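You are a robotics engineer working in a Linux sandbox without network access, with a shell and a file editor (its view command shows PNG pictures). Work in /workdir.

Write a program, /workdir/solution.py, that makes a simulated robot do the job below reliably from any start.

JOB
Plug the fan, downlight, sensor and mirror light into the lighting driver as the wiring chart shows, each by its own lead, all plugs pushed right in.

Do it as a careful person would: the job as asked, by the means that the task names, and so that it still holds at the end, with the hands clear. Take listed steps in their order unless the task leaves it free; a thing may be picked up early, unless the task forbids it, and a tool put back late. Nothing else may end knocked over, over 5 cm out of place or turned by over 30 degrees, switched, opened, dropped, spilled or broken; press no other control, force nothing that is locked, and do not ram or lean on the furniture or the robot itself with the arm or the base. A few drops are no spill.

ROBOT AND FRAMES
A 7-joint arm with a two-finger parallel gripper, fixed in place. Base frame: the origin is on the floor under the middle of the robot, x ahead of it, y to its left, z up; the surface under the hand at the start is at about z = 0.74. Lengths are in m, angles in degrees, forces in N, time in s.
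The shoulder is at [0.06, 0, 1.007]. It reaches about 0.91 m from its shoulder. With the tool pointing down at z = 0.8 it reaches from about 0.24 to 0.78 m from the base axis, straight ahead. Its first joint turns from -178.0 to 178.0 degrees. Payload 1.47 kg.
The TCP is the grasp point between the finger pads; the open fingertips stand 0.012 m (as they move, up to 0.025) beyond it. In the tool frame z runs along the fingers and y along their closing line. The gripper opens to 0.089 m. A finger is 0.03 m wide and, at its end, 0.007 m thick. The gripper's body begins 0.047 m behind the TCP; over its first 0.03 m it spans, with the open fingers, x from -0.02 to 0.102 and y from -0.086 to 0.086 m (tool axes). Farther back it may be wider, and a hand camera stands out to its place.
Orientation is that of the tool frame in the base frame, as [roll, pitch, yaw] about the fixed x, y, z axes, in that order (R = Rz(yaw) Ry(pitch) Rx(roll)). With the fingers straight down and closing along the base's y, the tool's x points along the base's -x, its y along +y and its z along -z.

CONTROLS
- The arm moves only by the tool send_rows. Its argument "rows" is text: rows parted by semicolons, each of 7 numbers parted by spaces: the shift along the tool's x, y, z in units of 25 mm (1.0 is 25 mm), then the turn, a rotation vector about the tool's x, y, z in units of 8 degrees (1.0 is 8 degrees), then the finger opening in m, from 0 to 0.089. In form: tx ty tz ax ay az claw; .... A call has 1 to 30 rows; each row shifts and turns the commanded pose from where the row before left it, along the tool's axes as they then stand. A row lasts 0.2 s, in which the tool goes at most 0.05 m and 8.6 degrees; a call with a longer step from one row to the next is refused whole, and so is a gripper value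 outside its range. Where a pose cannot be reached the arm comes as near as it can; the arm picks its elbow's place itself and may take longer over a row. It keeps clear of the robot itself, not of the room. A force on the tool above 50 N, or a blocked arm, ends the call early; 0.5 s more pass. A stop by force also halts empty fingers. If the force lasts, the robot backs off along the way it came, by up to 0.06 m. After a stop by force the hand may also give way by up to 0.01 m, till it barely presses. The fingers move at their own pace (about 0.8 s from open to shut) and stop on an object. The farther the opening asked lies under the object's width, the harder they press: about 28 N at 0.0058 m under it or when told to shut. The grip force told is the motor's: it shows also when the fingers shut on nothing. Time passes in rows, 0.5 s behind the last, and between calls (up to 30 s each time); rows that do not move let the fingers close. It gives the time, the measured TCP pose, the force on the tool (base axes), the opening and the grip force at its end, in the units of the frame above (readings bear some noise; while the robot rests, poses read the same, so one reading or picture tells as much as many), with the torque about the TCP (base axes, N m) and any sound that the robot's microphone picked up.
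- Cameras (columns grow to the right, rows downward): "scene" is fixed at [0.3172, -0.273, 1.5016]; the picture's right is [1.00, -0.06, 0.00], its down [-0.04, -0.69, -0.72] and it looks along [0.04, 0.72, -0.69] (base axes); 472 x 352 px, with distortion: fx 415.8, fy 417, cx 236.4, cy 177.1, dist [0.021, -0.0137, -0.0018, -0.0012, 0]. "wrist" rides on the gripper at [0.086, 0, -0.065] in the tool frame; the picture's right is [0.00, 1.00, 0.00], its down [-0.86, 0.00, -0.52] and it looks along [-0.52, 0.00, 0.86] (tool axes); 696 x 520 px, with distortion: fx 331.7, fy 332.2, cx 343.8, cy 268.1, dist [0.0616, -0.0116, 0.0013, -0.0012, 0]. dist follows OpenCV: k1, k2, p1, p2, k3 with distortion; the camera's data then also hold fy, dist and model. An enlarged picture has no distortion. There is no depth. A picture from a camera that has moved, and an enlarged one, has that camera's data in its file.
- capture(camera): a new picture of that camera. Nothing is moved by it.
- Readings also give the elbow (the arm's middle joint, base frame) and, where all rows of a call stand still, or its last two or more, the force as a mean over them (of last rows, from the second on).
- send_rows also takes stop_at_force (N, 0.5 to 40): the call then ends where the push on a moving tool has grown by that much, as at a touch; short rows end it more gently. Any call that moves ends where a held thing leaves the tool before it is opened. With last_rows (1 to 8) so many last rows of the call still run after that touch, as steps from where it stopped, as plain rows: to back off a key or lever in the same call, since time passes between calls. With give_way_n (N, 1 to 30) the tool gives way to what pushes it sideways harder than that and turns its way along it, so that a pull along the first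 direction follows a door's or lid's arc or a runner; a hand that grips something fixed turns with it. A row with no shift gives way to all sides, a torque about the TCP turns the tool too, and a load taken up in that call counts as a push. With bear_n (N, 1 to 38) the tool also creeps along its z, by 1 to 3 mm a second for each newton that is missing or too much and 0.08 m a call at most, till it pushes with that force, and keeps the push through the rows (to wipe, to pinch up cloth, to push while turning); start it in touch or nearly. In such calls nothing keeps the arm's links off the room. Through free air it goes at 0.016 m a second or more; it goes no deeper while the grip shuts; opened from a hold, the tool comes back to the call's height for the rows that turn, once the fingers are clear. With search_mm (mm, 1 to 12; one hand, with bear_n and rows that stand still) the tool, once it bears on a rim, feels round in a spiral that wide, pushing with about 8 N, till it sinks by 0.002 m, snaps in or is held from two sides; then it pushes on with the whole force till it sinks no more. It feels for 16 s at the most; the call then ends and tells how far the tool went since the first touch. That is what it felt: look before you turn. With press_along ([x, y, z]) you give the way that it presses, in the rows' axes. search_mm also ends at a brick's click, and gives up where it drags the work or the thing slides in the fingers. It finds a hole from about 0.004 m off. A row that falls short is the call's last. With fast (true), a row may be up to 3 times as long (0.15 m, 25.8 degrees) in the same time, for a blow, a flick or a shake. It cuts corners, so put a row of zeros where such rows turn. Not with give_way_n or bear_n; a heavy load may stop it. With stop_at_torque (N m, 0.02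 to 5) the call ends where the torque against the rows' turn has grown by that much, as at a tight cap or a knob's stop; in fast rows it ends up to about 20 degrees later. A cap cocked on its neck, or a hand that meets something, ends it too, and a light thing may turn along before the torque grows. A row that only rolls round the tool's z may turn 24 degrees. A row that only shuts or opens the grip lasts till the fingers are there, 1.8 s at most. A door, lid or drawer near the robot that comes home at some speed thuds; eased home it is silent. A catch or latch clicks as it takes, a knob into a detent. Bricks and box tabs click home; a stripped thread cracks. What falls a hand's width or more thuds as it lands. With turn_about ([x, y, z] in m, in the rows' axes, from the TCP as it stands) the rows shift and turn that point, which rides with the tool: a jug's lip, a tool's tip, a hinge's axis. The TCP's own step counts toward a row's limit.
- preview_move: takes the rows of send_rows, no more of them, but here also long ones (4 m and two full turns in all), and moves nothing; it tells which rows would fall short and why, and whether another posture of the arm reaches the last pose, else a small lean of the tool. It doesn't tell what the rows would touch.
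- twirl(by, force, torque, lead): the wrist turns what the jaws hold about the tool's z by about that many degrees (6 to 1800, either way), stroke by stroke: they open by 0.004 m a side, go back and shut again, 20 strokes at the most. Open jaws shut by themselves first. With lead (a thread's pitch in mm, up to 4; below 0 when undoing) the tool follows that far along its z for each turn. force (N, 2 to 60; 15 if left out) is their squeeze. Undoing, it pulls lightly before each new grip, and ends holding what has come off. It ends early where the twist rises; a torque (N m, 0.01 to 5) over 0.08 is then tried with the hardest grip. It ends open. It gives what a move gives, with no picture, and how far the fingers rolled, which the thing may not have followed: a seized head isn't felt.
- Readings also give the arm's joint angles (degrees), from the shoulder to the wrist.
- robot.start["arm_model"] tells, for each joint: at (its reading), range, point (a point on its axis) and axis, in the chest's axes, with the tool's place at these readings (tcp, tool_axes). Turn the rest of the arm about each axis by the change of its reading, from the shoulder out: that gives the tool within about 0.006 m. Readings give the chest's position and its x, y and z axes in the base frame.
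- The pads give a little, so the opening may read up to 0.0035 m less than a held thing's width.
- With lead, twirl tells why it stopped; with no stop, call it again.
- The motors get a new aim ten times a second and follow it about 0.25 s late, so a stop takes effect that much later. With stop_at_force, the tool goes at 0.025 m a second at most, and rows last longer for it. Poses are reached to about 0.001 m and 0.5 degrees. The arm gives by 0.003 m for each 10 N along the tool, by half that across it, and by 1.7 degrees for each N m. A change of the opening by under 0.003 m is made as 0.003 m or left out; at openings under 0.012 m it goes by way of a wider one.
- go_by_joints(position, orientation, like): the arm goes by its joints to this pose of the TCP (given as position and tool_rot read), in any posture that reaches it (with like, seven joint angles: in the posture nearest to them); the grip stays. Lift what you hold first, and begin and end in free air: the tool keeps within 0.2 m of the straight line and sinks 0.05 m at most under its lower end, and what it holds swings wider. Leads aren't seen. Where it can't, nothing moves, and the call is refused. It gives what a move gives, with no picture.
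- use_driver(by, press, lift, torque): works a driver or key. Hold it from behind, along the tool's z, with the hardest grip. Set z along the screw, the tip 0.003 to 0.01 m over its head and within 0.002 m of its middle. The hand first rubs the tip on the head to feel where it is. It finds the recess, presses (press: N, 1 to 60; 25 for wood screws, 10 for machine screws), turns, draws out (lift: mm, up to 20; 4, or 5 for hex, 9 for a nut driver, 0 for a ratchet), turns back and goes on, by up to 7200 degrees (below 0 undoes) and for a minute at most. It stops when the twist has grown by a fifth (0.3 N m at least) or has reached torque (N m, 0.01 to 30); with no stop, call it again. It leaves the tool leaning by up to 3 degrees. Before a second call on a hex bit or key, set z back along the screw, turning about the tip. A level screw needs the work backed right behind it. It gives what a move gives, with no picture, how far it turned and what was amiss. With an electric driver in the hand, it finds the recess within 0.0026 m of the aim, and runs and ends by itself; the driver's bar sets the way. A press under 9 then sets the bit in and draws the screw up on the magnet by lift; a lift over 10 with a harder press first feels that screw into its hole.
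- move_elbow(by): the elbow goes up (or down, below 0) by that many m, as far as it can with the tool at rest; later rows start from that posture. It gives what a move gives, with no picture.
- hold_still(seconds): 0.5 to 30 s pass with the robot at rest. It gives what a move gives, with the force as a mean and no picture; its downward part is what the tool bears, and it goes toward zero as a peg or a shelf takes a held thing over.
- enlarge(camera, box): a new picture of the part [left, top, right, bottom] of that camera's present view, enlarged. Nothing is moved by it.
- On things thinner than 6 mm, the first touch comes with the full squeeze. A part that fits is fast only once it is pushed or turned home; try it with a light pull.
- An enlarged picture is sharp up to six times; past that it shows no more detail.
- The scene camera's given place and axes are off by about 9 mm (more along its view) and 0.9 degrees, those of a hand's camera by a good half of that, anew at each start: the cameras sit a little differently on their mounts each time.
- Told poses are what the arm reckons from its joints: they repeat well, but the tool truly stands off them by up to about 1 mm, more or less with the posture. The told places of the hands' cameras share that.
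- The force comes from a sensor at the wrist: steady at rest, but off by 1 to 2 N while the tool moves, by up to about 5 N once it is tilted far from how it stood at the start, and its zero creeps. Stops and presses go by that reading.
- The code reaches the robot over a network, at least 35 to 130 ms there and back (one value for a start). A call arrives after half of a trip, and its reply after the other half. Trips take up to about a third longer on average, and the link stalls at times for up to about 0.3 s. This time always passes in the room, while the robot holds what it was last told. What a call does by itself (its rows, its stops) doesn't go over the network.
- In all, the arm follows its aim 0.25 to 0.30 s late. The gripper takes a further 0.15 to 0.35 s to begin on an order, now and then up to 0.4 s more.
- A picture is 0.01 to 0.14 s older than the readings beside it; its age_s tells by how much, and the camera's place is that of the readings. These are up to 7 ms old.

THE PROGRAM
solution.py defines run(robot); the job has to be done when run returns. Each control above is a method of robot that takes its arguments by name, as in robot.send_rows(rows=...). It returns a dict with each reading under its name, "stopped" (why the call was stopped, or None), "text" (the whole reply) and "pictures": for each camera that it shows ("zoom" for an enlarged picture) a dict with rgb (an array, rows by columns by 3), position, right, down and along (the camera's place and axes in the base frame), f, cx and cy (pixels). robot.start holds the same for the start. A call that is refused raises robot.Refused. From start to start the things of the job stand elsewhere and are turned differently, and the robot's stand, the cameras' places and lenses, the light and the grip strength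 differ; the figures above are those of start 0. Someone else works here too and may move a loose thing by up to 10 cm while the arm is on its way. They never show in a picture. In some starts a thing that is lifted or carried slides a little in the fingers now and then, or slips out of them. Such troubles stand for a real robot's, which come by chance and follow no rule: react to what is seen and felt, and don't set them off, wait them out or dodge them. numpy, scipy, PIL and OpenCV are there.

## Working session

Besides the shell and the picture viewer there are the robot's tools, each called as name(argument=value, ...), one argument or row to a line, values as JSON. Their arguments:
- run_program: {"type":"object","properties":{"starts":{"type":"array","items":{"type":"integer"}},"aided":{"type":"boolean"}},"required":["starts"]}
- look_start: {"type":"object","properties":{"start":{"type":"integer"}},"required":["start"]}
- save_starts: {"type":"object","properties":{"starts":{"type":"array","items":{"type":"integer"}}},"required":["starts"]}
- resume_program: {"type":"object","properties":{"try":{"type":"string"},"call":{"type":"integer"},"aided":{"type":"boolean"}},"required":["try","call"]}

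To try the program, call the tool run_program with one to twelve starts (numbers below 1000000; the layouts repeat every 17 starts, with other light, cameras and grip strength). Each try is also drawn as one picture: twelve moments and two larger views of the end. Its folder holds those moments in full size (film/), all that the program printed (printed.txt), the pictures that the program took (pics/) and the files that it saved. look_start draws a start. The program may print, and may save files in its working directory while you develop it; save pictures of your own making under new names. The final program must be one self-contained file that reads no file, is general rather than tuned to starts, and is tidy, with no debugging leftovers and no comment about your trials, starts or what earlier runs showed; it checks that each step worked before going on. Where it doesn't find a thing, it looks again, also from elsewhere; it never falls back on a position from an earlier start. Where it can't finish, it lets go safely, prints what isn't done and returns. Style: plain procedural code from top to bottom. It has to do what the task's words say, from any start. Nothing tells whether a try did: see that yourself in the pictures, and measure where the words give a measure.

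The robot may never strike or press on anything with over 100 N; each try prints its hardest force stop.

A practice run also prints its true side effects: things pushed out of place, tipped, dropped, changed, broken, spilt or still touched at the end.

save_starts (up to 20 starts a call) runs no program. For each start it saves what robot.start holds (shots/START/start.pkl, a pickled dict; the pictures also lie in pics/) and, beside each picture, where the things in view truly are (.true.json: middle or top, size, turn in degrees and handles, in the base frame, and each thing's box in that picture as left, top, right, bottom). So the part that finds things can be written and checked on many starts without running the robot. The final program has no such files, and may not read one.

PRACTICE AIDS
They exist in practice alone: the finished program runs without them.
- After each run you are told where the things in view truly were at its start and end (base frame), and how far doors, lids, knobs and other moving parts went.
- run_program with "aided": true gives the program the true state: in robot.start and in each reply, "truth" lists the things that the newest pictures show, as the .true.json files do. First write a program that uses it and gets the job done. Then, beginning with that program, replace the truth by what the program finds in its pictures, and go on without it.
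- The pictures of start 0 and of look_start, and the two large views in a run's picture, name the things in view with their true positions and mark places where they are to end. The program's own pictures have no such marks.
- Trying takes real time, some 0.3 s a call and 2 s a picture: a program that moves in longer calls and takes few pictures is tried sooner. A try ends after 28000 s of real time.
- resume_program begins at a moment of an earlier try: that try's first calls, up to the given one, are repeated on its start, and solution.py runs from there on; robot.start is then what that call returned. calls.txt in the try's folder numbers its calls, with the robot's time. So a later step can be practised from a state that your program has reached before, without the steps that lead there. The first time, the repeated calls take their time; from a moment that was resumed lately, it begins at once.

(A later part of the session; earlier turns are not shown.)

resume_program(
  try="037_start615",
  call=455,
  aided=true,
)

```text
start 615: the program ran to its end; ended at 839 s after 0 calls; force stops 1, the hardest at 50 N; side effects: none; picture: runs/039_start615/film.png
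truly, at the start (base frame, m): blue lead middle [0.519, 0.256, 0.743]; blue plug middle [0.41, 0.327, 0.747], turned -115.0 degrees; blue plug middle [0.42, 0.37, 0.747], turned 90.0 degrees; yellow lead middle [0.202, 0.402, 0.743]; yellow plug middle [0.29, 0.281, 0.747], turned -165.0 degrees; yellow plug middle [0.318, 0.315, 0.747], turned -118.0 degrees; red lead middle [0.211, 0.473, 0.743]; red plug middle [0.31, 0.376, 0.747], turned -46.0 degrees; red plug middle [0.347, 0.4, 0.747], turned 141.0 degrees; green lead middle [0.446, 0.078, 0.743]; green plug middle [0.354, 0.193, 0.747], turned -90.0 degrees; green plug middle [0.392, 0.215, 0.747], turned -141.0 degrees
truly, at the end (base frame, m): blue lead middle [0.172, 0.351, 0.69]; blue plug middle [0.275, 0.516, 0.775], turned 129.0 degrees; yellow lead middle [0.354, 0.245, 0.756]; yellow plug middle [0.53, 0.262, 0.776], turned -140.0 degrees; yellow plug middle [0.386, 0.405, 0.776], turned -122.0 degrees; red lead middle [0.263, 0.441, 0.764]; red plug middle [0.419, 0.373, 0.775], turned 135.0 degrees; red plug middle [0.171, 0.617, 0.776], turned 136.0 degrees; green lead middle [0.446, 0.078, 0.743]; green plug middle [0.354, 0.193, 0.747], turned 42.0 degrees; green plug middle [0.392, 0.215, 0.747], turned -173.0 degrees
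838.6 None [0.1514, 0.491, 1.0489] [0.6, 0.5, -0.6] [81.3, 3.9, -2.0, 98.8, 0.4, 77.3, -145.7]
```

resume_program(
  try="037_start615",
  call=250,
  aided=true,
)

```text
start 615: the program ran to its end; ended at 451 s after 0 calls; force stops 1, the hardest at 50 N; side effects: none; picture: runs/040_start615/film.png
truly, at the start (base frame, m): blue lead middle [0.519, 0.256, 0.743]; blue plug middle [0.41, 0.327, 0.747], turned -115.0 degrees; blue plug middle [0.42, 0.37, 0.747], turned 90.0 degrees; yellow lead middle [0.202, 0.402, 0.743]; yellow plug middle [0.29, 0.281, 0.747], turned -165.0 degrees; yellow plug middle [0.318, 0.315, 0.747], turned -118.0 degrees; red lead middle [0.211, 0.473, 0.743]; red plug middle [0.31, 0.376, 0.747], turned -46.0 degrees; red plug middle [0.347, 0.4, 0.747], turned 141.0 degrees; green lead middle [0.446, 0.078, 0.743]; green plug middle [0.354, 0.193, 0.747], turned -90.0 degrees; green plug middle [0.392, 0.215, 0.747], turned -141.0 degrees
truly, at the end (base frame, m): blue lead middle [0.519, 0.256, 0.743]; blue plug middle [0.41, 0.327, 0.747], turned 142.0 degrees; blue plug middle [0.42, 0.37, 0.747], turned 86.0 degrees; yellow lead middle [0.354, 0.244, 0.759]; yellow plug middle [0.53, 0.262, 0.776], turned -139.0 degrees; yellow plug middle [0.386, 0.405, 0.776], turned -91.0 degrees; red lead middle [0.114, 0.512, 0.759]; red plug middle [0.182, 0.599, 0.747], turned 110.0 degrees; red plug middle [0.171, 0.618, 0.775], turned 133.0 degrees; green lead middle [0.446, 0.078, 0.743]; green plug middle [0.354, 0.193, 0.747], turned 54.0 degrees; green plug middle [0.392, 0.215, 0.747], turned -173.0 degrees
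451.1 None [0.151, 0.4904, 1.0485] [-0.1, 0.4, 0.2] [68.3, 3.8, 11.5, 99.2, -0.6, 77.1, -145.0]
```

```bash
cd /workdir; python3 - <<'EOF'
L=[l.split() for l in open('runs/037_start615/calls.txt')]
for i in range(200,456):
    if L[i][3][:4] in('send','go_b'): print(L[i][0],L[i][1],round(float(L[i][1])-float(L[i-1][1]),1),end=' | ')
    else: print(L[i][3][0],end=' ')
EOF
```

```text
201 376.1 2.3 | 202 378.0 1.9 | 203 379.7 1.7 | 204 382.4 2.7 | 205 383.5 1.1 | 206 385.1 1.6 | c 208 387.0 1.7 | c 210 389.0 1.9 | c 212 391.1 1.9 | c 214 398.9 7.7 | c e 217 401.2 2.0 | c e 220 403.0 1.5 | c e 223 407.6 4.3 | c e 226 409.6 1.7 | c e 229 411.4 1.5 | c e p 233 419.3 6.2 | 234 420.4 1.1 | 235 421.5 1.1 | 236 424.4 2.9 | 237 425.9 1.5 | 238 427.3 1.4 | 239 429.2 1.9 | 240 430.9 1.7 | 241 432.2 1.3 | 242 433.4 1.2 | 243 434.7 1.3 | 244 438.2 3.5 | 245 439.7 1.5 | 246 442.4 2.7 | 247 443.6 1.2 | 248 445.0 1.4 | 249 446.1 1.1 | 250 451.1 5.0 | 251 451.9 0.8 | c 253 453.8 1.7 | c 255 455.8 1.9 | c 257 457.9 1.9 | c 259 465.4 7.3 | c e 262 467.4 1.6 | c e 265 469.2 1.4 | c e 268 473.9 4.4 | c e 271 476.1 1.9 | c e 274 477.9 1.5 | c e p 278 486.3 6.7 | 279 488.8 2.5 | 280 489.6 0.8 | 281 490.7 1.1 | 282 493.6 2.9 | 283 495.1 1.5 | 284 496.6 1.5 | 285 498.4 1.8 | 286 501.8 3.4 | 287 508.9 7.1 | 288 516.5 7.6 | 289 518.6 2.1 | 290 519.6 1.0 | 291 521.3 1.7 | 292 522.2 0.9 | 293 528.9 6.7 | 294 530.1 1.2 | 295 531.4 1.3 | 296 534.1 2.7 | 297 535.2 1.1 | 298 536.1 0.9 | 299 538.9 2.8 | c 301 540.9 1.8 | c 303 543.0 1.9 | c 305 544.1 1.0 | 306 545.0 0.9 | 307 546.8 1.8 | 308 548.1 1.3 | c 310 554.6 6.4 | c e 313 556.9 2.0 | c e 316 558.7 1.5 | c e p 320 562.0 1.3 | 321 563.1 1.1 | c 323 564.5 1.3 | 324 567.0 2.5 | 325 567.9 0.9 | 326 570.6 2.7 | 327 571.8 1.2 | 328 572.7 0.9 | 329 574.7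 2.0 | c 331 576.6 1.7 | c 333 579.4 2.7 | c 335 581.5 1.9 | c 337 587.6 6.0 | c e 340 590.5 2.6 | c e 343 593.0 2.3 | c e p 347 603.1 7.5 | 348 606.4 3.3 | 349 607.5 1.1 | c 351 608.9 1.3 | 352 611.6 2.7 | 353 612.9 1.3 | 354 616.5 3.6 | 355 617.4 0.9 | 356 624.5 7.1 | 357 627.0 2.5 | 358 628.1 1.1 | e 360 631.9 3.7 | 361 634.2 2.3 | 362 636.1 1.9 | 363 637.8 1.7 | 364 640.5 2.7 | 365 641.6 1.1 | 366 642.8 1.2 | 367 644.4 1.6 | 368 651.6 7.2 | 369 653.7 2.1 | c 371 656.5 2.7 | c 373 658.6 1.9 | c 375 661.2 2.5 | c 377 668.7 7.3 | c e 380 671.3 2.3 | c e 383 674.1 2.6 | c e p 387 682.8 6.7 | 388 683.7 0.9 | 389 684.9 1.2 | 390 686.0 1.1 | 391 688.9 2.9 | 392 690.8 1.9 | 393 692.2 1.4 | 394 694.1 1.9 | 395 701.6 7.5 | 396 710.7 9.1 | 397 729.0 18.3 | 398 732.0 3.0 | 399 739.9 7.9 | 400 743.8 3.9 | 401 746.8 3.0 | 402 749.0 2.2 | 403 755.7 6.7 | 404 758.0 2.3 | 405 759.3 1.3 | 406 762.0 2.7 | 407 763.1 1.1 | 408 764.0 0.9 | 409 765.3 1.3 | 410 766.2 0.9 | 411 770.4 4.2 | 412 771.8 1.4 | c 414 773.8 1.9 | c 416 775.8 1.9 | c 418 777.7 1.7 | c 420 781.8 4.0 | c e 423 783.8 1.8 | c e 426 785.5 1.5 | c e p p p p p 434 795.0 6.7 | 435 796.1 1.1 | 436 797.2 1.1 | c 438 798.5 1.2 | 439 801.4 2.9 | 440 802.7 1.3 | 441 806.4 3.7 | 442 807.2 0.8 | 443 812.9 5.7 | 444 815.5 2.6 | 445 816.7 1.2 | e 447 819.7 2.8 | 448 822.0 2.3 | 449 823.9 1.9 | 450 825.2 1.3 | 451 827.9 2.7 | 452 829.0 1.1 | 453 830.3 1.3 | 454 831.6 1.3 | 455 838.6 7.0 | 456 839.7 1.1 | 
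```

resume_program(
  try="037_start615",
  call=161,
  aided=true,
)

```text
start 615: the program ran to its end; ended at 282 s after 0 calls; force stops 1, the hardest at 50 N; side effects: lv red lead is still touched; picture: runs/041_start615/film.png
truly, at the start (base frame, m): blue lead middle [0.519, 0.256, 0.743]; blue plug middle [0.41, 0.327, 0.747], turned -115.0 degrees; blue plug middle [0.42, 0.37, 0.747], turned 90.0 degrees; yellow lead middle [0.202, 0.402, 0.743]; yellow plug middle [0.29, 0.281, 0.747], turned -165.0 degrees; yellow plug middle [0.318, 0.315, 0.747], turned -118.0 degrees; red lead middle [0.211, 0.473, 0.743]; red plug middle [0.31, 0.376, 0.747], turned -46.0 degrees; red plug middle [0.347, 0.4, 0.747], turned 141.0 degrees; green lead middle [0.446, 0.078, 0.743]; green plug middle [0.354, 0.193, 0.747], turned -90.0 degrees; green plug middle [0.392, 0.215, 0.747], turned -141.0 degrees
truly, at the end (base frame, m): blue lead middle [0.519, 0.256, 0.743]; blue plug middle [0.41, 0.327, 0.747], turned -120.0 degrees; blue plug middle [0.42, 0.37, 0.747], turned 78.0 degrees; yellow lead middle [0.355, 0.243, 0.759]; yellow plug middle [0.53, 0.262, 0.776], turned -139.0 degrees; yellow plug middle [0.386, 0.405, 0.776], turned -25.0 degrees; red lead middle [0.584, 0.14, 0.76]; red plug middle [0.578, 0.009, 0.749], turned -28.0 degrees; red plug middle [0.59, 0.051, 0.747], turned -47.0 degrees; green lead middle [0.446, 0.078, 0.743]; green plug middle [0.354, 0.193, 0.747], turned -163.0 degrees; green plug middle [0.392, 0.215, 0.747], turned -173.0 degrees
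281.7 stopped in row 10: the force on the tool changed by as much as was asked; the commanded pose now lies on the row's line, as far along as the tool got [0.5935, 0.174, 0.7712] [-0.8, 0.7, 1.9] [50.1, 35.8, -36.3, 112.2, 48.8, 38.3, 103.0]
```

resume_program(
  try="037_start615",
  call=100,
  aided=true,
)

```text
start 615: the program ran to its end; ended at 166 s after 0 calls; force stops 0; side effects: none; picture: runs/042_start615/film.png
truly, at the start (base frame, m): blue lead middle [0.519, 0.256, 0.743]; blue plug middle [0.41, 0.327, 0.747], turned -115.0 degrees; blue plug middle [0.42, 0.37, 0.747], turned 90.0 degrees; yellow lead middle [0.202, 0.402, 0.743]; yellow plug middle [0.29, 0.281, 0.747], turned -165.0 degrees; yellow plug middle [0.318, 0.315, 0.747], turned -118.0 degrees; red lead middle [0.211, 0.473, 0.743]; red plug middle [0.31, 0.376, 0.747], turned -46.0 degrees; red plug middle [0.347, 0.4, 0.747], turned 141.0 degrees; green lead middle [0.446, 0.078, 0.743]; green plug middle [0.354, 0.193, 0.747], turned -90.0 degrees; green plug middle [0.392, 0.215, 0.747], turned -141.0 degrees
truly, at the end (base frame, m): blue lead middle [0.519, 0.256, 0.743]; blue plug middle [0.41, 0.327, 0.747], turned -115.0 degrees; blue plug middle [0.42, 0.37, 0.747], turned 90.0 degrees; yellow lead middle [0.346, 0.261, 0.755]; yellow plug middle [0.53, 0.262, 0.776], turned -139.0 degrees; yellow plug middle [0.386, 0.405, 0.776], turned -124.0 degrees; red lead middle [0.211, 0.337, 0.743]; red plug middle [0.34, 0.358, 0.747], turned 36.0 degrees; red plug middle [0.348, 0.399, 0.747], turned -46.0 degrees; green lead middle [0.446, 0.078, 0.743]; green plug middle [0.354, 0.193, 0.747], turned 5.0 degrees; green plug middle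 [0.392, 0.215, 0.747], turned -141.0 degrees
166.0 None [0.485, 0.1169, 1.0456] [-0.4, 0.6, 0.2] [41.5, -8.2, -24.4, 112.1, -3.4, 75.5, -167.1]
```

```bash
cd /workdir; python3 - <<'EOF'
for r in ('037','038'):
  L=[l.split() for l in open(f'runs/{r}_start615/calls.txt')]
  for i in range(1,140):
    if L[i][3][:4] in('send','go_b'): print(L[i][0],L[i][1],round(float(L[i][1])-float(L[i-1][1]),1),L[i][3][0],end=' | ')
    else: print(L[i][3][0],end=' ')
  print('\n')
EOF
```

```text
c 3 12.8 6.2 s | c 5 16.0 3.1 s | c 7 18.0 1.9 s | c 9 20.4 2.2 s | c 11 22.0 1.5 s | c 13 25.1 2.9 s | c 15 27.9 2.7 s | c 17 29.9 1.8 s | c 19 32.5 2.5 s | c 21 38.2 5.6 s | c 23 41.5 3.2 s | c 25 43.5 1.9 s | c 27 45.6 1.9 s | c 29 46.6 0.9 s | 30 47.5 0.9 s | 31 49.5 2.0 g | 32 50.6 1.1 s | c 34 56.4 5.7 s | c e 37 58.6 1.9 s | c e 40 60.6 1.7 s | c e p 44 65.8 3.1 s | 45 67.0 1.2 s | c 47 68.4 1.2 s | 48 71.1 2.7 s | 49 72.4 1.3 s | 50 76.0 3.6 s | 51 76.9 0.9 s | 52 80.4 3.5 s | 53 82.9 2.5 s | 54 84.1 1.2 s | e 56 87.8 3.6 s | 57 90.1 2.3 s | 58 92.0 1.9 s | 59 93.3 1.3 s | 60 96.0 2.7 s | 61 97.0 1.0 s | 62 99.3 2.3 s | c 64 101.2 1.7 s | c 66 103.2 1.9 s | c 68 105.3 1.9 s | c 70 111.3 5.9 s | c e 73 114.3 2.7 s | c e 76 116.9 2.3 s | c e p 80 122.3 3.1 s | 81 123.4 1.1 s | c 83 124.8 1.3 s | 84 127.6 2.8 s | 85 129.7 2.1 s | 86 133.4 3.7 s | 87 134.3 0.9 s | 88 143.4 9.1 s | 89 146.0 2.6 s | 90 147.2 1.2 s | e 92 150.7 3.4 s | 93 153.0 2.3 s | 94 154.9 1.9 s | 95 156.2 1.3 s | 96 158.8 2.6 s | 97 159.9 1.1 s | 98 161.2 1.3 s | 99 162.5 1.3 s | 100 166.0 3.5 g | 101 167.4 1.4 s | c 103 170.3 2.7 s | c 105 172.5 2.1 s | c 107 174.5 1.9 s | c 109 180.1 5.5 s | c e 112 182.4 2.1 s | c e 115 185.0 2.3 s | c e p 119 187.7 1.3 s | 120 188.8 1.1 s | 121 189.9 1.1 s | 122 193.1 3.2 s | 123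 194.6 1.5 s | 124 196.0 1.4 s | 125 198.0 2.0 s | 126 204.9 6.9 s | 127 214.6 9.7 s | 128 217.1 2.5 s | 129 220.2 3.1 s | 130 222.5 2.3 s | 131 223.6 1.1 s | 132 230.3 6.7 s | 133 236.9 6.6 s | 134 238.8 1.9 s | 135 240.1 1.3 s | 136 242.8 2.7 s | 137 243.9 1.1 s | 138 244.8 0.9 s | 139 246.7 1.9 s | c 

c 3 11.7 6.7 s | c 5 14.9 3.1 s | c 7 17.6 2.5 s | c 9 19.8 2.1 s | c 11 21.4 1.5 s | c 13 24.3 2.7 s | c 15 27.0 2.6 s | c 17 28.8 1.6 s | c 19 31.4 2.5 s | c 21 36.6 5.0 s | c 23 39.9 3.2 s | c 25 42.0 2.0 s | c 27 44.0 1.9 s | c 29 45.0 0.9 s | 30 45.9 0.9 s | 31 48.0 2.1 g | 32 48.9 0.9 s | c 34 56.5 7.5 s | c e 37 59.5 2.8 s | c e 40 62.2 2.5 s | c e p 44 67.1 3.1 s | 45 69.0 1.9 s | c 47 70.3 1.2 s | 48 73.2 2.9 s | 49 74.5 1.3 s | 50 78.1 3.6 s | 51 79.0 0.9 s | 52 82.5 3.5 s | 53 85.0 2.5 s | 54 86.2 1.2 s | e 56 89.9 3.6 s | 57 92.2 2.3 s | 58 94.1 1.9 s | 59 95.8 1.7 s | 60 98.5 2.7 s | 61 99.6 1.1 s | 62 101.9 2.3 s | c 64 103.7 1.7 s | c 66 105.8 2.0 s | c 68 107.8 1.9 s | c 70 112.8 4.9 s | c e 73 115.2 2.1 s | c e 76 116.9 1.5 s | c e p 80 121.6 2.8 s | 81 122.7 1.1 s | c 83 124.1 1.2 s | 84 126.8 2.7 s | 85 128.1 1.3 s | 86 131.7 3.6 s | 87 132.6 0.9 s | 88 142.0 9.4 s | 89 144.5 2.5 s | 90 145.7 1.2 s | e 92 149.3 3.5 s | 93 151.6 2.3 s | 94 153.5 1.9 s | 95 155.2 1.7 s | 96 157.9 2.7 s | 97 159.0 1.1 s | 98 160.3 1.3 s | 99 161.6 1.3 s | 100 165.0 3.4 g | 101 166.3 1.3 s | c 103 168.4 2.0 s | c 105 170.4 1.9 s | c 107 172.4 1.9 s | c 109 176.7 4.1 s | c e 112 178.9 1.9 s | c e 115 180.9 1.7 s | c e p 119 183.6 1.3 s | 120 184.7 1.1 s | 121 185.8 1.1 s | 122 188.5 2.7 s | 123 190.0 1.5 s | 124 191.4 1.4 s | 125 193.3 1.9 s | 126 199.5 6.2 s | 127 209.2 9.7 s | 128 211.6 2.4 s | 129 214.7 3.1 s | 130 216.8 2.1 s | 131 217.8 1.0 s | 132 224.5 6.7 s | 133 231.2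 6.7 s | 134 233.3 2.1 s | 135 234.6 1.3 s | 136 237.2 2.6 s | 137 238.3 1.1 s | 138 240.2 1.9 s | c 140 242.1 1.7 s | 
```

resume_program(
  try="037_start615",
  call=160,
  aided=true,
)

```text
start 615: the program ran to its end; ended at 280 s after 0 calls; force stops 0; side effects: none; picture: runs/043_start615/film.png
truly, at the start (base frame, m): blue lead middle [0.519, 0.256, 0.743]; blue plug middle [0.41, 0.327, 0.747], turned -115.0 degrees; blue plug middle [0.42, 0.37, 0.747], turned 90.0 degrees; yellow lead middle [0.202, 0.402, 0.743]; yellow plug middle [0.29, 0.281, 0.747], turned -165.0 degrees; yellow plug middle [0.318, 0.315, 0.747], turned -118.0 degrees; red lead middle [0.211, 0.473, 0.743]; red plug middle [0.31, 0.376, 0.747], turned -46.0 degrees; red plug middle [0.347, 0.4, 0.747], turned 141.0 degrees; green lead middle [0.446, 0.078, 0.743]; green plug middle [0.354, 0.193, 0.747], turned -90.0 degrees; green plug middle [0.392, 0.215, 0.747], turned -141.0 degrees
truly, at the end (base frame, m): blue lead middle [0.519, 0.256, 0.743]; blue plug middle [0.41, 0.327, 0.747], turned -115.0 degrees; blue plug middle [0.42, 0.37, 0.747], turned 90.0 degrees; yellow lead middle [0.355, 0.243, 0.759]; yellow plug middle [0.53, 0.262, 0.776], turned -139.0 degrees; yellow plug middle [0.386, 0.405, 0.776], turned 6.0 degrees; red lead middle [0.116, 0.476, 0.753]; red plug middle [0.215, 0.377, 0.747], turned -141.0 degrees; red plug middle [0.205, 0.438, 0.747], turned -155.0 degrees; green lead middle [0.446, 0.078, 0.743]; green plug middle [0.354, 0.193, 0.747], turned 163.0 degrees; green plug middle [0.392, 0.215, 0.747], turned 177.0 degrees
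279.9 None [0.5901, 0.1688, 0.8049] [-0.5, 0.7, 0.5] [55.2, 32.6, -42.9, 113.3, 46.3, 42.1, 104.6]
```

```bash
cd /workdir && grep -n "look_over_table" src/*.py && sed -n '/^def work_on/,$p' src/80_plan.py && sed -n '/^def look_over_table/,/^def look_closely/p' src/50_leads.py && sed -n '/^def wire_up/,/^def report/p' src/90_run.py
```

```text
src/50_leads.py:145:def look_over_table(job):
src/90_run.py:6:        look_over_table(job)
def work_on(job, colour):
    """Do one thing for a lead: plug in one of its plugs, or else bring them to where they can be gripped.

    Each way of going about it comes later the more often it has been tried."""
    job["steps"][colour] += 1
    job["on_top"] = colour if job["on_top"] == colour else None
    spots, sightings = job["leads"][colour]["spots"], {}
    options = [((-1.0 if lies_badly(job, colour) else 0.7) + 0.3 * job["laid_out"][colour], None, lay_out)]
    for (k, spot), (act, delay) in itertools.product(enumerate(spots), ((plug_in, 0.0), (shift_plug, 1.5))):
        tried = sum(earlier is act and np.linalg.norm(spot - place) < 0.015 for earlier, place in job["tries"])
        options.append((tried + delay + 0.05 * k, k, act))
    for _, k, act in sorted(options, key=lambda option: option[0]):
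        if act is lay_out:
            job["laid_out"][colour] += 1
            if lay_out(job, colour) or lay_out(job, colour):
                return
        else:
            sightings[k] = sightings.get(k) or sight_plug(job, colour, spots[k], spots)
            if act(job, sightings[k]):
                job["tries"].append((act, spots[k]))
                return
    say("   nothing to do")
    job["steps"][colour] += 3
def look_over_table(job):
    """Map the table in front of the boxes, and see whether the plugs that were put in are still right in."""
    stops = np.array([0.27, 0.09, -0.09, -0.29])[::1 if tool_pose(job)[0][1] > 0 else -1]
    views = [look_at(job, np.array([-0.14, y, 0.0]), np.array([-0.2, y, 0.38])) for y in stops]
    for socket in job["sockets"]:
        if socket["plugged"] and not looks_seated(job, socket, views):
            socket["plugged"] = looks_seated(job, socket, look_closely(job, seat(socket))[1])
            say("doubted", socket["at"] * 1000, socket["plugged"])
    points = grid([0.04, 0.55, PLUG_HALF[2]], [0, -0.001, 0], [-0.001, 0, 0], 1100, 345)
    read_map(job, table_map(job, views, points), points)
    say("map", sum(e["kind"] == "map" for e in LOG), "t", round(job["reading"]["time_s"]), "in", sum(s["plugged"] for s in job["sockets"]))
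    note(job, "map", views=[v["told"] for v in views], marks=table_map(job, views, points))


def look_closely(job, spot):
def wire_up(job):
    """Work on the leads till all plugs are in and have passed the check, or the steps are used up."""
    ends = [(colour, socket) for colour, sockets in job["wiring"].items() for socket in sockets]
    ends.sort(key=lambda end: end[1]["at"][1])
    for _ in range(MOST_STEPS):
        look_over_table(job)
        colour = next_lead(job)
        if colour is not None:
            work_on(job, colour)
        elif all([press_in(job, *end) for end in ends]):
            return


def report(job):
```

```bash
cd /workdir && ls && ls src dev && python3 dev/final.py && wc -l solution.py && cat src/80_plan.py src/90_run.py
```

```text
__pycache__
dev
pics
runs
shots
solution.py
src
src_014
src_016
src_018
src_020
src_023
src_025
src_031
src_032
src_035
start0
view
dev:
J.pkl
ba0.py
build.sh
col0.py
common.py
edit.py
final.py
geo.py
head.py
lib.py
maps.py
maps2.py
odd.sh
plug0.py
probe_block.py
replay.py
run_collect.py
run_naive.py
run_r1.py
run_reach.py
run_survey.py
solution_032.py
solution_035.py
steps.py
t_al.py
t_bright.py
t_chart.py
t_close.py
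t_close2.py
t_cross.py
t_driver.py
t_ends.py
t_first.py
t_geo.py
t_ghost.py
t_hand.py
t_hover.py
t_layouts.py
t_mask.py
t_nose.py
t_plan.py
t_replay.py
t_room.py
t_scene.py
t_seat.py
t_seat2.py
t_seat3.py
t_seat4.py
t_seat5.py
t_seat6.py
t_share.py
t_survey.py
x5.pkl
x_creep.py
x_fault.py
x_fault2.py
x_find.py
x_lift.py
x_pull.py
x_pull2.py
x_slide.py
x_var.py
x_watch.py

src:
00_head.py
10_camera.py
15_colour.py
20_motion.py
30_driver.py
31_sockets.py
40_chart.py
50_leads.py
60_grasp.py
70_act.py
80_plan.py
90_run.py
unused globals {'run'}
1430 lines; 0 over 120
1429 solution.py
# ---------------------------------------------------------------- what to do next

def lies_badly(job, colour):
    """Whether a loose plug of that lead is hidden, or the whole lead lies near the boxes or under a lead that is in.

    A lead that hangs over the table's edge doesn't count: it is safer to plug in its other end first."""
    spots, points = job["leads"][colour]["spots"], job["points"]
    if len(spots) < len(empty_sockets(job, colour)):
        return not job["leads"][colour]["hangs"]
    if filled_seats(job, colour):
        return False
    foremost = max(spot[0] for spot in spots)
    if job["on_top"] == colour:
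        return foremost > -0.06
    tied = points[np.isin(points[:, 3], [other for other in job["wiring"] if filled_seats(job, other)]), :2]
    return foremost > -0.11 or cKDTree(points[points[:, 3] == colour, :2]).query(tied)[0].min(initial=1) < 0.012


def hindrance(job, colour):
    """How far this lead, once it is plugged in, would lie over the other loose leads toward their middles."""
    left, right = (socket["at"][:2] for socket in job["wiring"][colour])
    bend = (left + right) / 2 - [np.sqrt(max(LEAD_LENGTH ** 2 - np.sum((left - right) ** 2), 0)) / 2, 0]
    course = cKDTree(np.concatenate([np.linspace(end, bend, 40) for end in (left, right)]))
    others = [lead for other, lead in job["leads"].items() if other != colour and empty_sockets(job, other)]
    covered = [lead["lengths"][course.query(lead["cable"][:, :2])[0] < 0.02].max(initial=0) for lead in others]
    return sum((2 * length / LEAD_LENGTH) ** 2 for length in covered)


def next_lead(job):
    """The lead to work on: one that is begun, else the handiest and least hindering. One that keeps failing waits."""
    colours = [colour for colour in job["wiring"] if empty_sockets(job, colour)]
    return min(colours, default=None,
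               key=lambda colour: (job["steps"][colour] // 9, len(empty_sockets(job, colour)), colour != job["on_top"],
                                   hindrance(job, colour) + 0.6 * lies_badly(job, colour)))


def socket_for(job, colour, spot, spots, middle):
    """The socket for the plug at the spot, chosen so that the lead's two legs won't cross."""
    sockets = sorted(empty_sockets(job, colour), key=lambda socket: -socket["at"][1])
    others = [other for other in spots if other is not spot]
    if len(sockets) == 2 and others:
        return sockets[int(np.cross(others[0] - spot, middle - spot)[2] > 0)]
    return min(sockets, key=lambda socket: np.linalg.norm(socket["at"] - spot))


def sight_plug(job, colour, spot, spots):
    """Look closely at a spot: gives the plug there, if it is made out, the leads round it and its socket."""
    points = job["points"]
    middle = np.append(points[points[:, 3] == colour, :3], [spot], 0).mean(0)
    views, enlarged = look_closely(job, spot)
    plug = measure_plug(job, views, enlarged, colour, spot)
    under = np.array([*plug["at"][:2], PLUG_HALF[2]]) if plug else spot
    near = np.concatenate([lead_points(job, views, spot, 0.06), pins_and_boots(job, views[-1], under)])
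    if plug:
        outward = bearing(plug["at"] - middle)
        plug["angles"][0] = outward + wrap(plug["angles"][0] - outward)
    note(job, "close", views=[v["told"] for v in views], enlarged=[v["told"] for v in enlarged], at=spot, colour=colour, plug=plug, points=near)
    say(" ", NAMES[colour], spot[:2] * 1000, plug and (plug["at"] * 1000).round().tolist(), plug and plug["angles"].round().tolist(), "->", round(socket_for(job, colour, spot, spots, middle)["at"][1], 3))
    return {"plug": plug, "near": near, "socket": socket_for(job, colour, spot, spots, middle)}


def work_on(job, colour):
    """Do one thing for a lead: plug in one of its plugs, or else bring them to where they can be gripped.

    Each way of going about it comes later the more often it has been tried."""
    job["steps"][colour] += 1
    job["on_top"] = colour if job["on_top"] == colour else None
    spots, sightings = job["leads"][colour]["spots"], {}
    options = [((-1.0 if lies_badly(job, colour) else 0.7) + 0.3 * job["laid_out"][colour], None, lay_out)]
    for (k, spot), (act, delay) in itertools.product(enumerate(spots), ((plug_in, 0.0), (shift_plug, 1.5))):
        tried = sum(earlier is act and np.linalg.norm(spot - place) < 0.015 for earlier, place in job["tries"])
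        options.append((tried + delay + 0.05 * k, k, act))
    for _, k, act in sorted(options, key=lambda option: option[0]):
        if act is lay_out:
            job["laid_out"][colour] += 1
            if lay_out(job, colour) or lay_out(job, colour):
                return
        else:
            sightings[k] = sightings.get(k) or sight_plug(job, colour, spots[k], spots)
            if act(job, sightings[k]):
                job["tries"].append((act, spots[k]))
                return
    say("   nothing to do")
    job["steps"][colour] += 3
def wire_up(job):
    """Work on the leads till all plugs are in and have passed the check, or the steps are used up."""
    ends = [(colour, socket) for colour, sockets in job["wiring"].items() for socket in sockets]
    ends.sort(key=lambda end: end[1]["at"][1])
    for _ in range(MOST_STEPS):
        look_over_table(job)
        colour = next_lead(job)
        if colour is not None:
            work_on(job, colour)
        elif all([press_in(job, *end) for end in ends]):
            return


def report(job):
    """Print what isn't done."""
    if not job["wiring"]:
        print("Not done: nothing is plugged in.")
        return
    left = [(colour, socket) for colour, sockets in job["wiring"].items() for socket in sockets
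            if socket["stands_out"] or not socket["plugged"]]
    for colour, socket in left:
        where = "the driver" if socket["is_port"] else "its fitting"
        print(f"Not done: the {NAMES[colour]} lead isn't plugged right into {where}.")
    if not left:
        print("All eight plugs are in, as the chart shows.")


def run(robot):
    tool = Rotation.from_euler("xyz", robot.start["tool_rot"], degrees=True).as_matrix()
    eye = np.subtract(robot.start["pictures"]["wrist"]["position"], robot.start["position"]) @ tool
    job = {"robot": robot, "reading": robot.start, "heard": "", "claw": AJAR,
           "frame": BASE_FRAME, "eye": eye, "mount": np.zeros(6), "sockets": [], "wiring": None,
           "steps": dict.fromkeys(NAMES, 0), "laid_out": dict.fromkeys(NAMES, 0), "on_top": None,
           "tries": [], "grips": [], "holds": []}
    try:
        if not survey(job):
            print("The driver and the eight sockets weren't found.")
        elif not read_chart(job):
            print("The wiring chart couldn't be read.")
        else:
            wire_up(job)
            look_at(job, np.zeros(3), np.array([-0.22, 0.0, 0.42]))         # ends with the hand well clear
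    except robot.Refused as refusal:
        print("The robot refused a call:", refusal)
        if job["claw"] < CABLE_WIDTH:
            lay_down(job, FINGERTIP + CABLE_WIDTH / 2)
    report(job)
```

```bash
cd /workdir && cat src/50_leads.py
```

```text
# ---------------------------------------------------------------- the leads and their plugs

def plug_axes(angles):
    """A plug's axes, x toward its pin, from its heading, its pin's rise and its roll in degrees."""
    return Rotation.from_euler("ZYX", [angles[0], -angles[1], angles[2]], degrees=True).as_matrix()


def table_map(job, views, points):
    """The marks of a flat grid of points, each from the view that sees it most nearly from above."""
    marks, nearest = np.full(points.shape[:2], HIDDEN, np.uint8), np.full(points.shape[:2], np.inf)
    plug_corners = np.array(list(itertools.product((0.0, -0.032), (-0.009, 0.009), (-0.009, 0.009))))
    for view in views:
        shown = colours_in(job, view).copy()
        for socket in job["sockets"]:
            if socket["plugged"]:
                cv2.fillConvexPoly(shown, cv2.convexHull(np.int32(project(view, socket["at"] + plug_corners))), DARK)
        seen = colours_at(job, view, points, shown)
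        seen[(points[..., 0] > 0.002) & (np.abs(points[..., 1]) < DRIVER_TOP[1] / 2 + 0.01)] = HIDDEN
        distance = np.where(seen == HIDDEN, np.inf, np.linalg.norm(points - view["eye"], axis=-1))
        marks, nearest = np.where(distance < nearest, seen, marks), np.minimum(distance, nearest)
    return marks


def plugs_on_map(marks, points, colour):
    """The middles and headings (either way round) of the patches of that colour that are too wide for cable."""
    step = np.linalg.norm(points[0, 1] - points[0, 0])
    own = np.uint8(marks == colour)
    crossed = cv2.morphologyEx(own, cv2.MORPH_CLOSE, disc(0.009 / step)) & (marks < DARK)
    count, patches = cv2.connectedComponents(cv2.morphologyEx(own | crossed, cv2.MORPH_OPEN, disc(0.011 / step)))
    plugs = []
    for k in range(1, count):
        patch = points[patches == k]
        middle = patch.mean(0)
        if (own[patches == k]).sum() * step ** 2 > 0.00017:
            plugs.append((len(patch), middle, bearing(np.linalg.svd(patch - middle, full_matrices=False)[2][0])))
    return [plug[1:] for plug in sorted(plugs, key=lambda plug: -plug[0])]


def outline(view, at, angles):
    """Points evenly spread along the outline of a plug's body, as the camera sees it."""
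    axes, sight = plug_axes(angles), unit(at - view["eye"])
    first = unit(np.cross(sight, axes[:, 0] + 0.01 * axes[:, 1]))
    turn = np.linspace(0, 2 * np.pi, 97)[:, None] + 0.01
    normals = np.cos(turn) * first + np.sin(turn) * np.cross(sight, first)
    for _ in range(2):
        rim = at + np.tanh(40 * normals @ axes) * (PLUG_HALF - PLUG_ROUNDING) @ axes.T + PLUG_ROUNDING * normals
        seen = unit(rim - view["eye"])
        normals = unit(normals - seen * (normals * seen).sum(-1, keepdims=True))
    pixels = project(view, rim)
    along = np.concatenate([[0], np.cumsum(np.linalg.norm(np.diff(pixels, axis=0), axis=1))])
    even = np.linspace(0, along[-1], 60, endpoint=False)
    return np.stack([np.interp(even, along, pixels[:, k]) for k in (0, 1)], -1)


def edge_distances(job, view, colour, at):
    """For each pixel, how far it lies outside that colour's edge, in mm at the plug."""
    marks = colours_in(job, view)
    scale = 1000 * np.linalg.norm(at - view["eye"]) / view["focus"][0]
    own = cv2.morphologyEx(np.uint8(marks == colour), cv2.MORPH_CLOSE, disc(2.0 / scale))
    own = cv2.morphologyEx(own, cv2.MORPH_OPEN, disc(4.5 / scale))
    outside, inside = (cv2.distanceTransform(mask, cv2.DIST_L2, cv2.DIST_MASK_PRECISE) for mask in (1 - own, own))
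    return cv2.GaussianBlur(np.minimum(outside, 1000) - inside + own - 0.5, (0, 0), 0.7) * scale


def fit_plug(job, views, colour, at, angles):
    """Fit a plug's body to that colour's edges in the views. Its "fit" is the share of its outline on them."""
    edges = [edge_distances(job, view, colour, at) for view in views]

    def misses(x):
        outlines = [outline(view, x[:3], x[3:]) for view in views]
        return np.concatenate([ndimage.map_coordinates(edge, pixels.T[::-1], order=1, mode="nearest")
                               for edge, pixels in zip(edges, outlines)])

    x = np.concatenate([at, angles])
    for tolerance in (2.0, 0.4):
        x = least_squares(lambda x: np.append(misses(x), x[4:] / 60), x, x_scale=[0.001] * 3 + [3.0] * 3,
                          loss="cauchy", f_scale=tolerance, max_nfev=25).x
    return {"colour": colour, "at": x[:3], "angles": x[3:], "fit": np.mean(np.abs(misses(x)) < 1.0)}


def turn_pin_ahead(job, views, plug):
    """Turn the plug's angles round if its black boot and its cable lie ahead of it."""
    axes, votes = plug_axes(plug["angles"]), 0.0
    for side in (1, -1):
        boot, cable = (plug["at"] + grid([side * start, -0.002, 0], [side * 0.001, 0, 0], [0, 0.001, 0], 7, 5) @ axes.T
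                       for start in (0.017, 0.028))
        for view in views:
            votes += side * np.mean(colours_at(job, view, boot) == DARK)
            votes += side * np.mean(colours_at(job, view, cable) == plug["colour"])
    if votes > 0:
        plug["angles"] = np.array([plug["angles"][0] + 180, -plug["angles"][1], -plug["angles"][2]])
    plug["angles"][0] = wrap(plug["angles"][0])


def lead_points(job, views, middle, reach):
    """The leads near there, at the heights on which the views agree, as rows of x, y, z and colour.

    A raised point is left out if the map has cable behind it in each view: two legs side by side give such ghosts."""
    across = np.arange(-reach, reach, 0.0015)
    points = np.stack(np.meshgrid(middle[0] + across, middle[1] + across, np.arange(-0.0085, 0.07, 0.0015)), -1)
    seen, found = np.stack([colours_at(job, view, points) for view in views]), []
    eyes = np.array([[view["eye"]] for view in views])
    for colour in HUES:
        agreed = np.isin(seen, (colour, HIDDEN)).all(0) & ((seen == colour).sum(0) >= 2)
        agreed &= (seen[-1] == colour) & (points[..., 0] < 0)
        raised = agreed & (points[..., 2] > 0.018)
        behind = eyes + (points[raised] - eyes) * (eyes[..., 2:] - CABLE_WIDTH / 2) / (eyes - points[raised])[..., 2:]
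        bare = cKDTree(job["points"][job["points"][:, 3] == colour, :2]).query(behind[..., :2])[0] > 0.005
        agreed[raised] = (bare & (seen[:, raised] == colour)).any(0)
        support = ndimage.gaussian_filter(agreed.astype(np.float32), (1.7, 1.7, 1.3))
        best = points[agreed & (support == support.max(2, keepdims=True)) & (support > 0.06)]
        found.append(np.column_stack([best, np.full(len(best), colour)]))
    return np.concatenate(found)


def seat(socket):
    """Where the middle of a plug's body is when it is right in."""
    return socket["at"] - [PLUG_HALF[0], 0, 0]


def looks_seated(job, socket, views):
    """Whether the views show a plug's body right up to the socket."""
    nose = grid(socket["at"] + [-0.0045, -0.002, PLUG_HALF[2]], [-0.001, 0, 0], [0, 0.002, 0], 2, 3)
    marks = np.array([colours_at(job, view, nose) for view in views])
    return np.sum(marks < DARK) > np.sum((marks == DARK) | (marks == BARE))


def align_on_label(socket, views):
    """Shift the views till they agree on the lettering over the socket, which takes out the arm's own error.

    Tells whether the lettering was found in all of them."""
    step, margin, columns, rows = 0.0002, 80, 140, 95
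    corner, across, down = socket["at"] + [0, 0.014, 0.030], np.array([0, -step, 0]), np.array([0, 0, -step])
    label = sample(views[0], grey(views[0]), grid(corner, across, down, columns, rows))[0]
    points = grid(corner - margin * (across + down), across, down, columns + 2 * margin, rows + 2 * margin)
    for view in views[1:] * 2:
        score = cv2.matchTemplate(sample(view, grey(view), points)[0], label, cv2.TM_CCOEFF_NORMED)
        if score.max() < 0.65:
            return False
        view["centre"] += project(view, points[np.unravel_index(score.argmax(), score.shape)]) - project(view, corner)
        say("      label", round(float(score.max()), 2))
    return True


def look_over_table(job):
    """Map the table in front of the boxes, and see whether the plugs that were put in are still right in."""
    stops = np.array([0.27, 0.09, -0.09, -0.29])[::1 if tool_pose(job)[0][1] > 0 else -1]
    views = [look_at(job, np.array([-0.14, y, 0.0]), np.array([-0.2, y, 0.38])) for y in stops]
    for socket in job["sockets"]:
        if socket["plugged"] and not looks_seated(job, socket, views):
            socket["plugged"] = looks_seated(job, socket, look_closely(job, seat(socket))[1])
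            say("doubted", socket["at"] * 1000, socket["plugged"])
    points = grid([0.04, 0.55, PLUG_HALF[2]], [0, -0.001, 0], [-0.001, 0, 0], 1100, 345)
    read_map(job, table_map(job, views, points), points)
    say("map", sum(e["kind"] == "map" for e in LOG), "t", round(job["reading"]["time_s"]), "in", sum(s["plugged"] for s in job["sockets"]))
    note(job, "map", views=[v["told"] for v in views], marks=table_map(job, views, points))


def look_closely(job, spot):
    """Three views of a spot, the last from nearly straight above, and the same three enlarged."""
    x, y, _ = spot - level(azimuth(job, spot)) * max(np.linalg.norm((spot - shoulder(job))[:2]) - 0.61, 0)
    side, between = 0.1 if tool_pose(job)[0][1] > y else -0.1, np.clip(y, -0.3, 0.3)
    eyes = ([x - 0.11, between + side, 0.19], [x - 0.11, between - side, 0.19], [min(x, -0.05), y, 0.23])
    views, enlarged = [], []
    for eye in eyes:
        views.append(look_at(job, spot, np.array(eye)))
        enlarged.append(close_up(job, views[-1], spot, 0.08))
    unwind(job, spot)
    return views, enlarged


def pins_and_boots(job, view, spot):
    """Points on both ends of the plugs that lie beside the spot, as rows of x, y, z and DARK."""
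    points = grid(spot + [0.08, 0.08, 0], [0, -0.001, 0], [-0.001, 0, 0], 160, 160)
    marks, found = table_map(job, [view], points), [np.zeros((0, 3))]
    for colour in HUES:
        for middle, heading in plugs_on_map(marks, points, colour):
            if np.linalg.norm(middle - spot) > 0.009:
                for ahead in (level(heading), -level(heading)):
                    aside = 0.002 * np.cross(ahead, [0, 0, 1])
                    corner = middle + 0.016 * ahead - aside + [0, 0, 0.003]
                    found.append(grid(corner, 0.0015 * ahead, aside, 7, 3).reshape(-1, 3))
    return np.pad(np.concatenate(found), ((0, 0), (0, 1)), constant_values=DARK)


def measure_plug(job, views, enlarged, colour, spot):
    """The pose of that colour's plug at the spot; None if there is none or it can't be made out."""
    points = grid(spot + [0.04, 0.04, 0], [0, -0.001, 0], [-0.001, 0, 0], 80, 80)
    patches = plugs_on_map(table_map(job, views[-1:], points), points, colour)
    if not patches:
        return None
    middle, heading = min(patches, key=lambda patch: np.linalg.norm(patch[0] - spot))
    for up, aside, swing in ((0, 0, 0), (0.01, 0, 0), (0, 0, 90), (0.022, 0, 0), (0, 0.008, 0), (0, -0.008, 0)):
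        guess = middle + [0, 0, up] + aside * level(heading + 90)
        plug = fit_plug(job, enlarged, colour, guess, [heading + swing, 0, 0])
        if plug["fit"] > 0.6:
            turn_pin_ahead(job, views, plug)
            if plug["at"][2] < PLUG_HALF[2] + 0.0013 and abs(plug["angles"][1]) < 6:
                plug["at"][2], plug["angles"][1] = PLUG_HALF[2], 0.0
            return plug
    return None


def empty_sockets(job, colour):
    return [socket for socket in job["wiring"][colour] if not socket["plugged"]]


def filled_seats(job, colour):
    return [seat(socket) for socket in job["wiring"][colour] if socket["plugged"]]


def along_cable(points, source):
    """How far along their lead the points are from the source; stretches that are covered are bridged."""
    tree = cKDTree(points[:, :2])
    bridges = minimum_spanning_tree(tree.sparse_distance_matrix(tree, 0.09))
    links = bridges.maximum(tree.sparse_distance_matrix(tree, 0.007))
    gap, nearest = tree.query(source[:2])
    return gap + dijkstra(links, directed=False, indices=nearest)


def read_map(job, marks, points):
    """Note the leads' points on the map, as rows of x, y, z and colour, and for each lead: its loose plugs, the one
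    nearest to the boxes or the edge first, its cable, how far along it each point is from the nearest loose plug,
    and whether its other end hangs over the table's edge."""
    shown = (marks < DARK)[::2, ::2]
    job["points"], job["leads"] = np.column_stack([points[::2, ::2][shown], marks[::2, ::2][shown]]), {}
    for colour in job["wiring"]:
        cable, seats = job["points"][job["points"][:, 3] == colour, :3], filled_seats(job, colour)
        spots = [middle for middle, _ in plugs_on_map(marks, points, colour) if middle[0] > TABLE_FRONT - 0.005]
        spots = sorted(spots[:2 - len(seats)], key=lambda spot: -abs(spot[0] + 0.18))
        if not len(cable):
            lengths = np.zeros(0)
        elif spots:
            lengths = np.min([along_cable(cable, spot) for spot in spots], 0)
        elif seats:
            lengths = LEAD_LENGTH - along_cable(cable, seats[0])
        else:
            far_end = cable[np.nan_to_num(along_cable(cable, cable.mean(0)), posinf=0).argmax()]
            lengths = along_cable(cable, far_end)
        cable, lengths = cable[np.isfinite(lengths)], lengths[np.isfinite(lengths)]
        hangs = len(spots) == 1 and lengths.max() < 0.7 * LEAD_LENGTH and cable[:, 0].min() < TABLE_FRONT + 0.01
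        job["leads"][colour] = {"spots": spots, "cable": cable, "hangs": hangs,
                                "lengths": lengths if seats else np.minimum(lengths, LEAD_LENGTH - lengths)}
```

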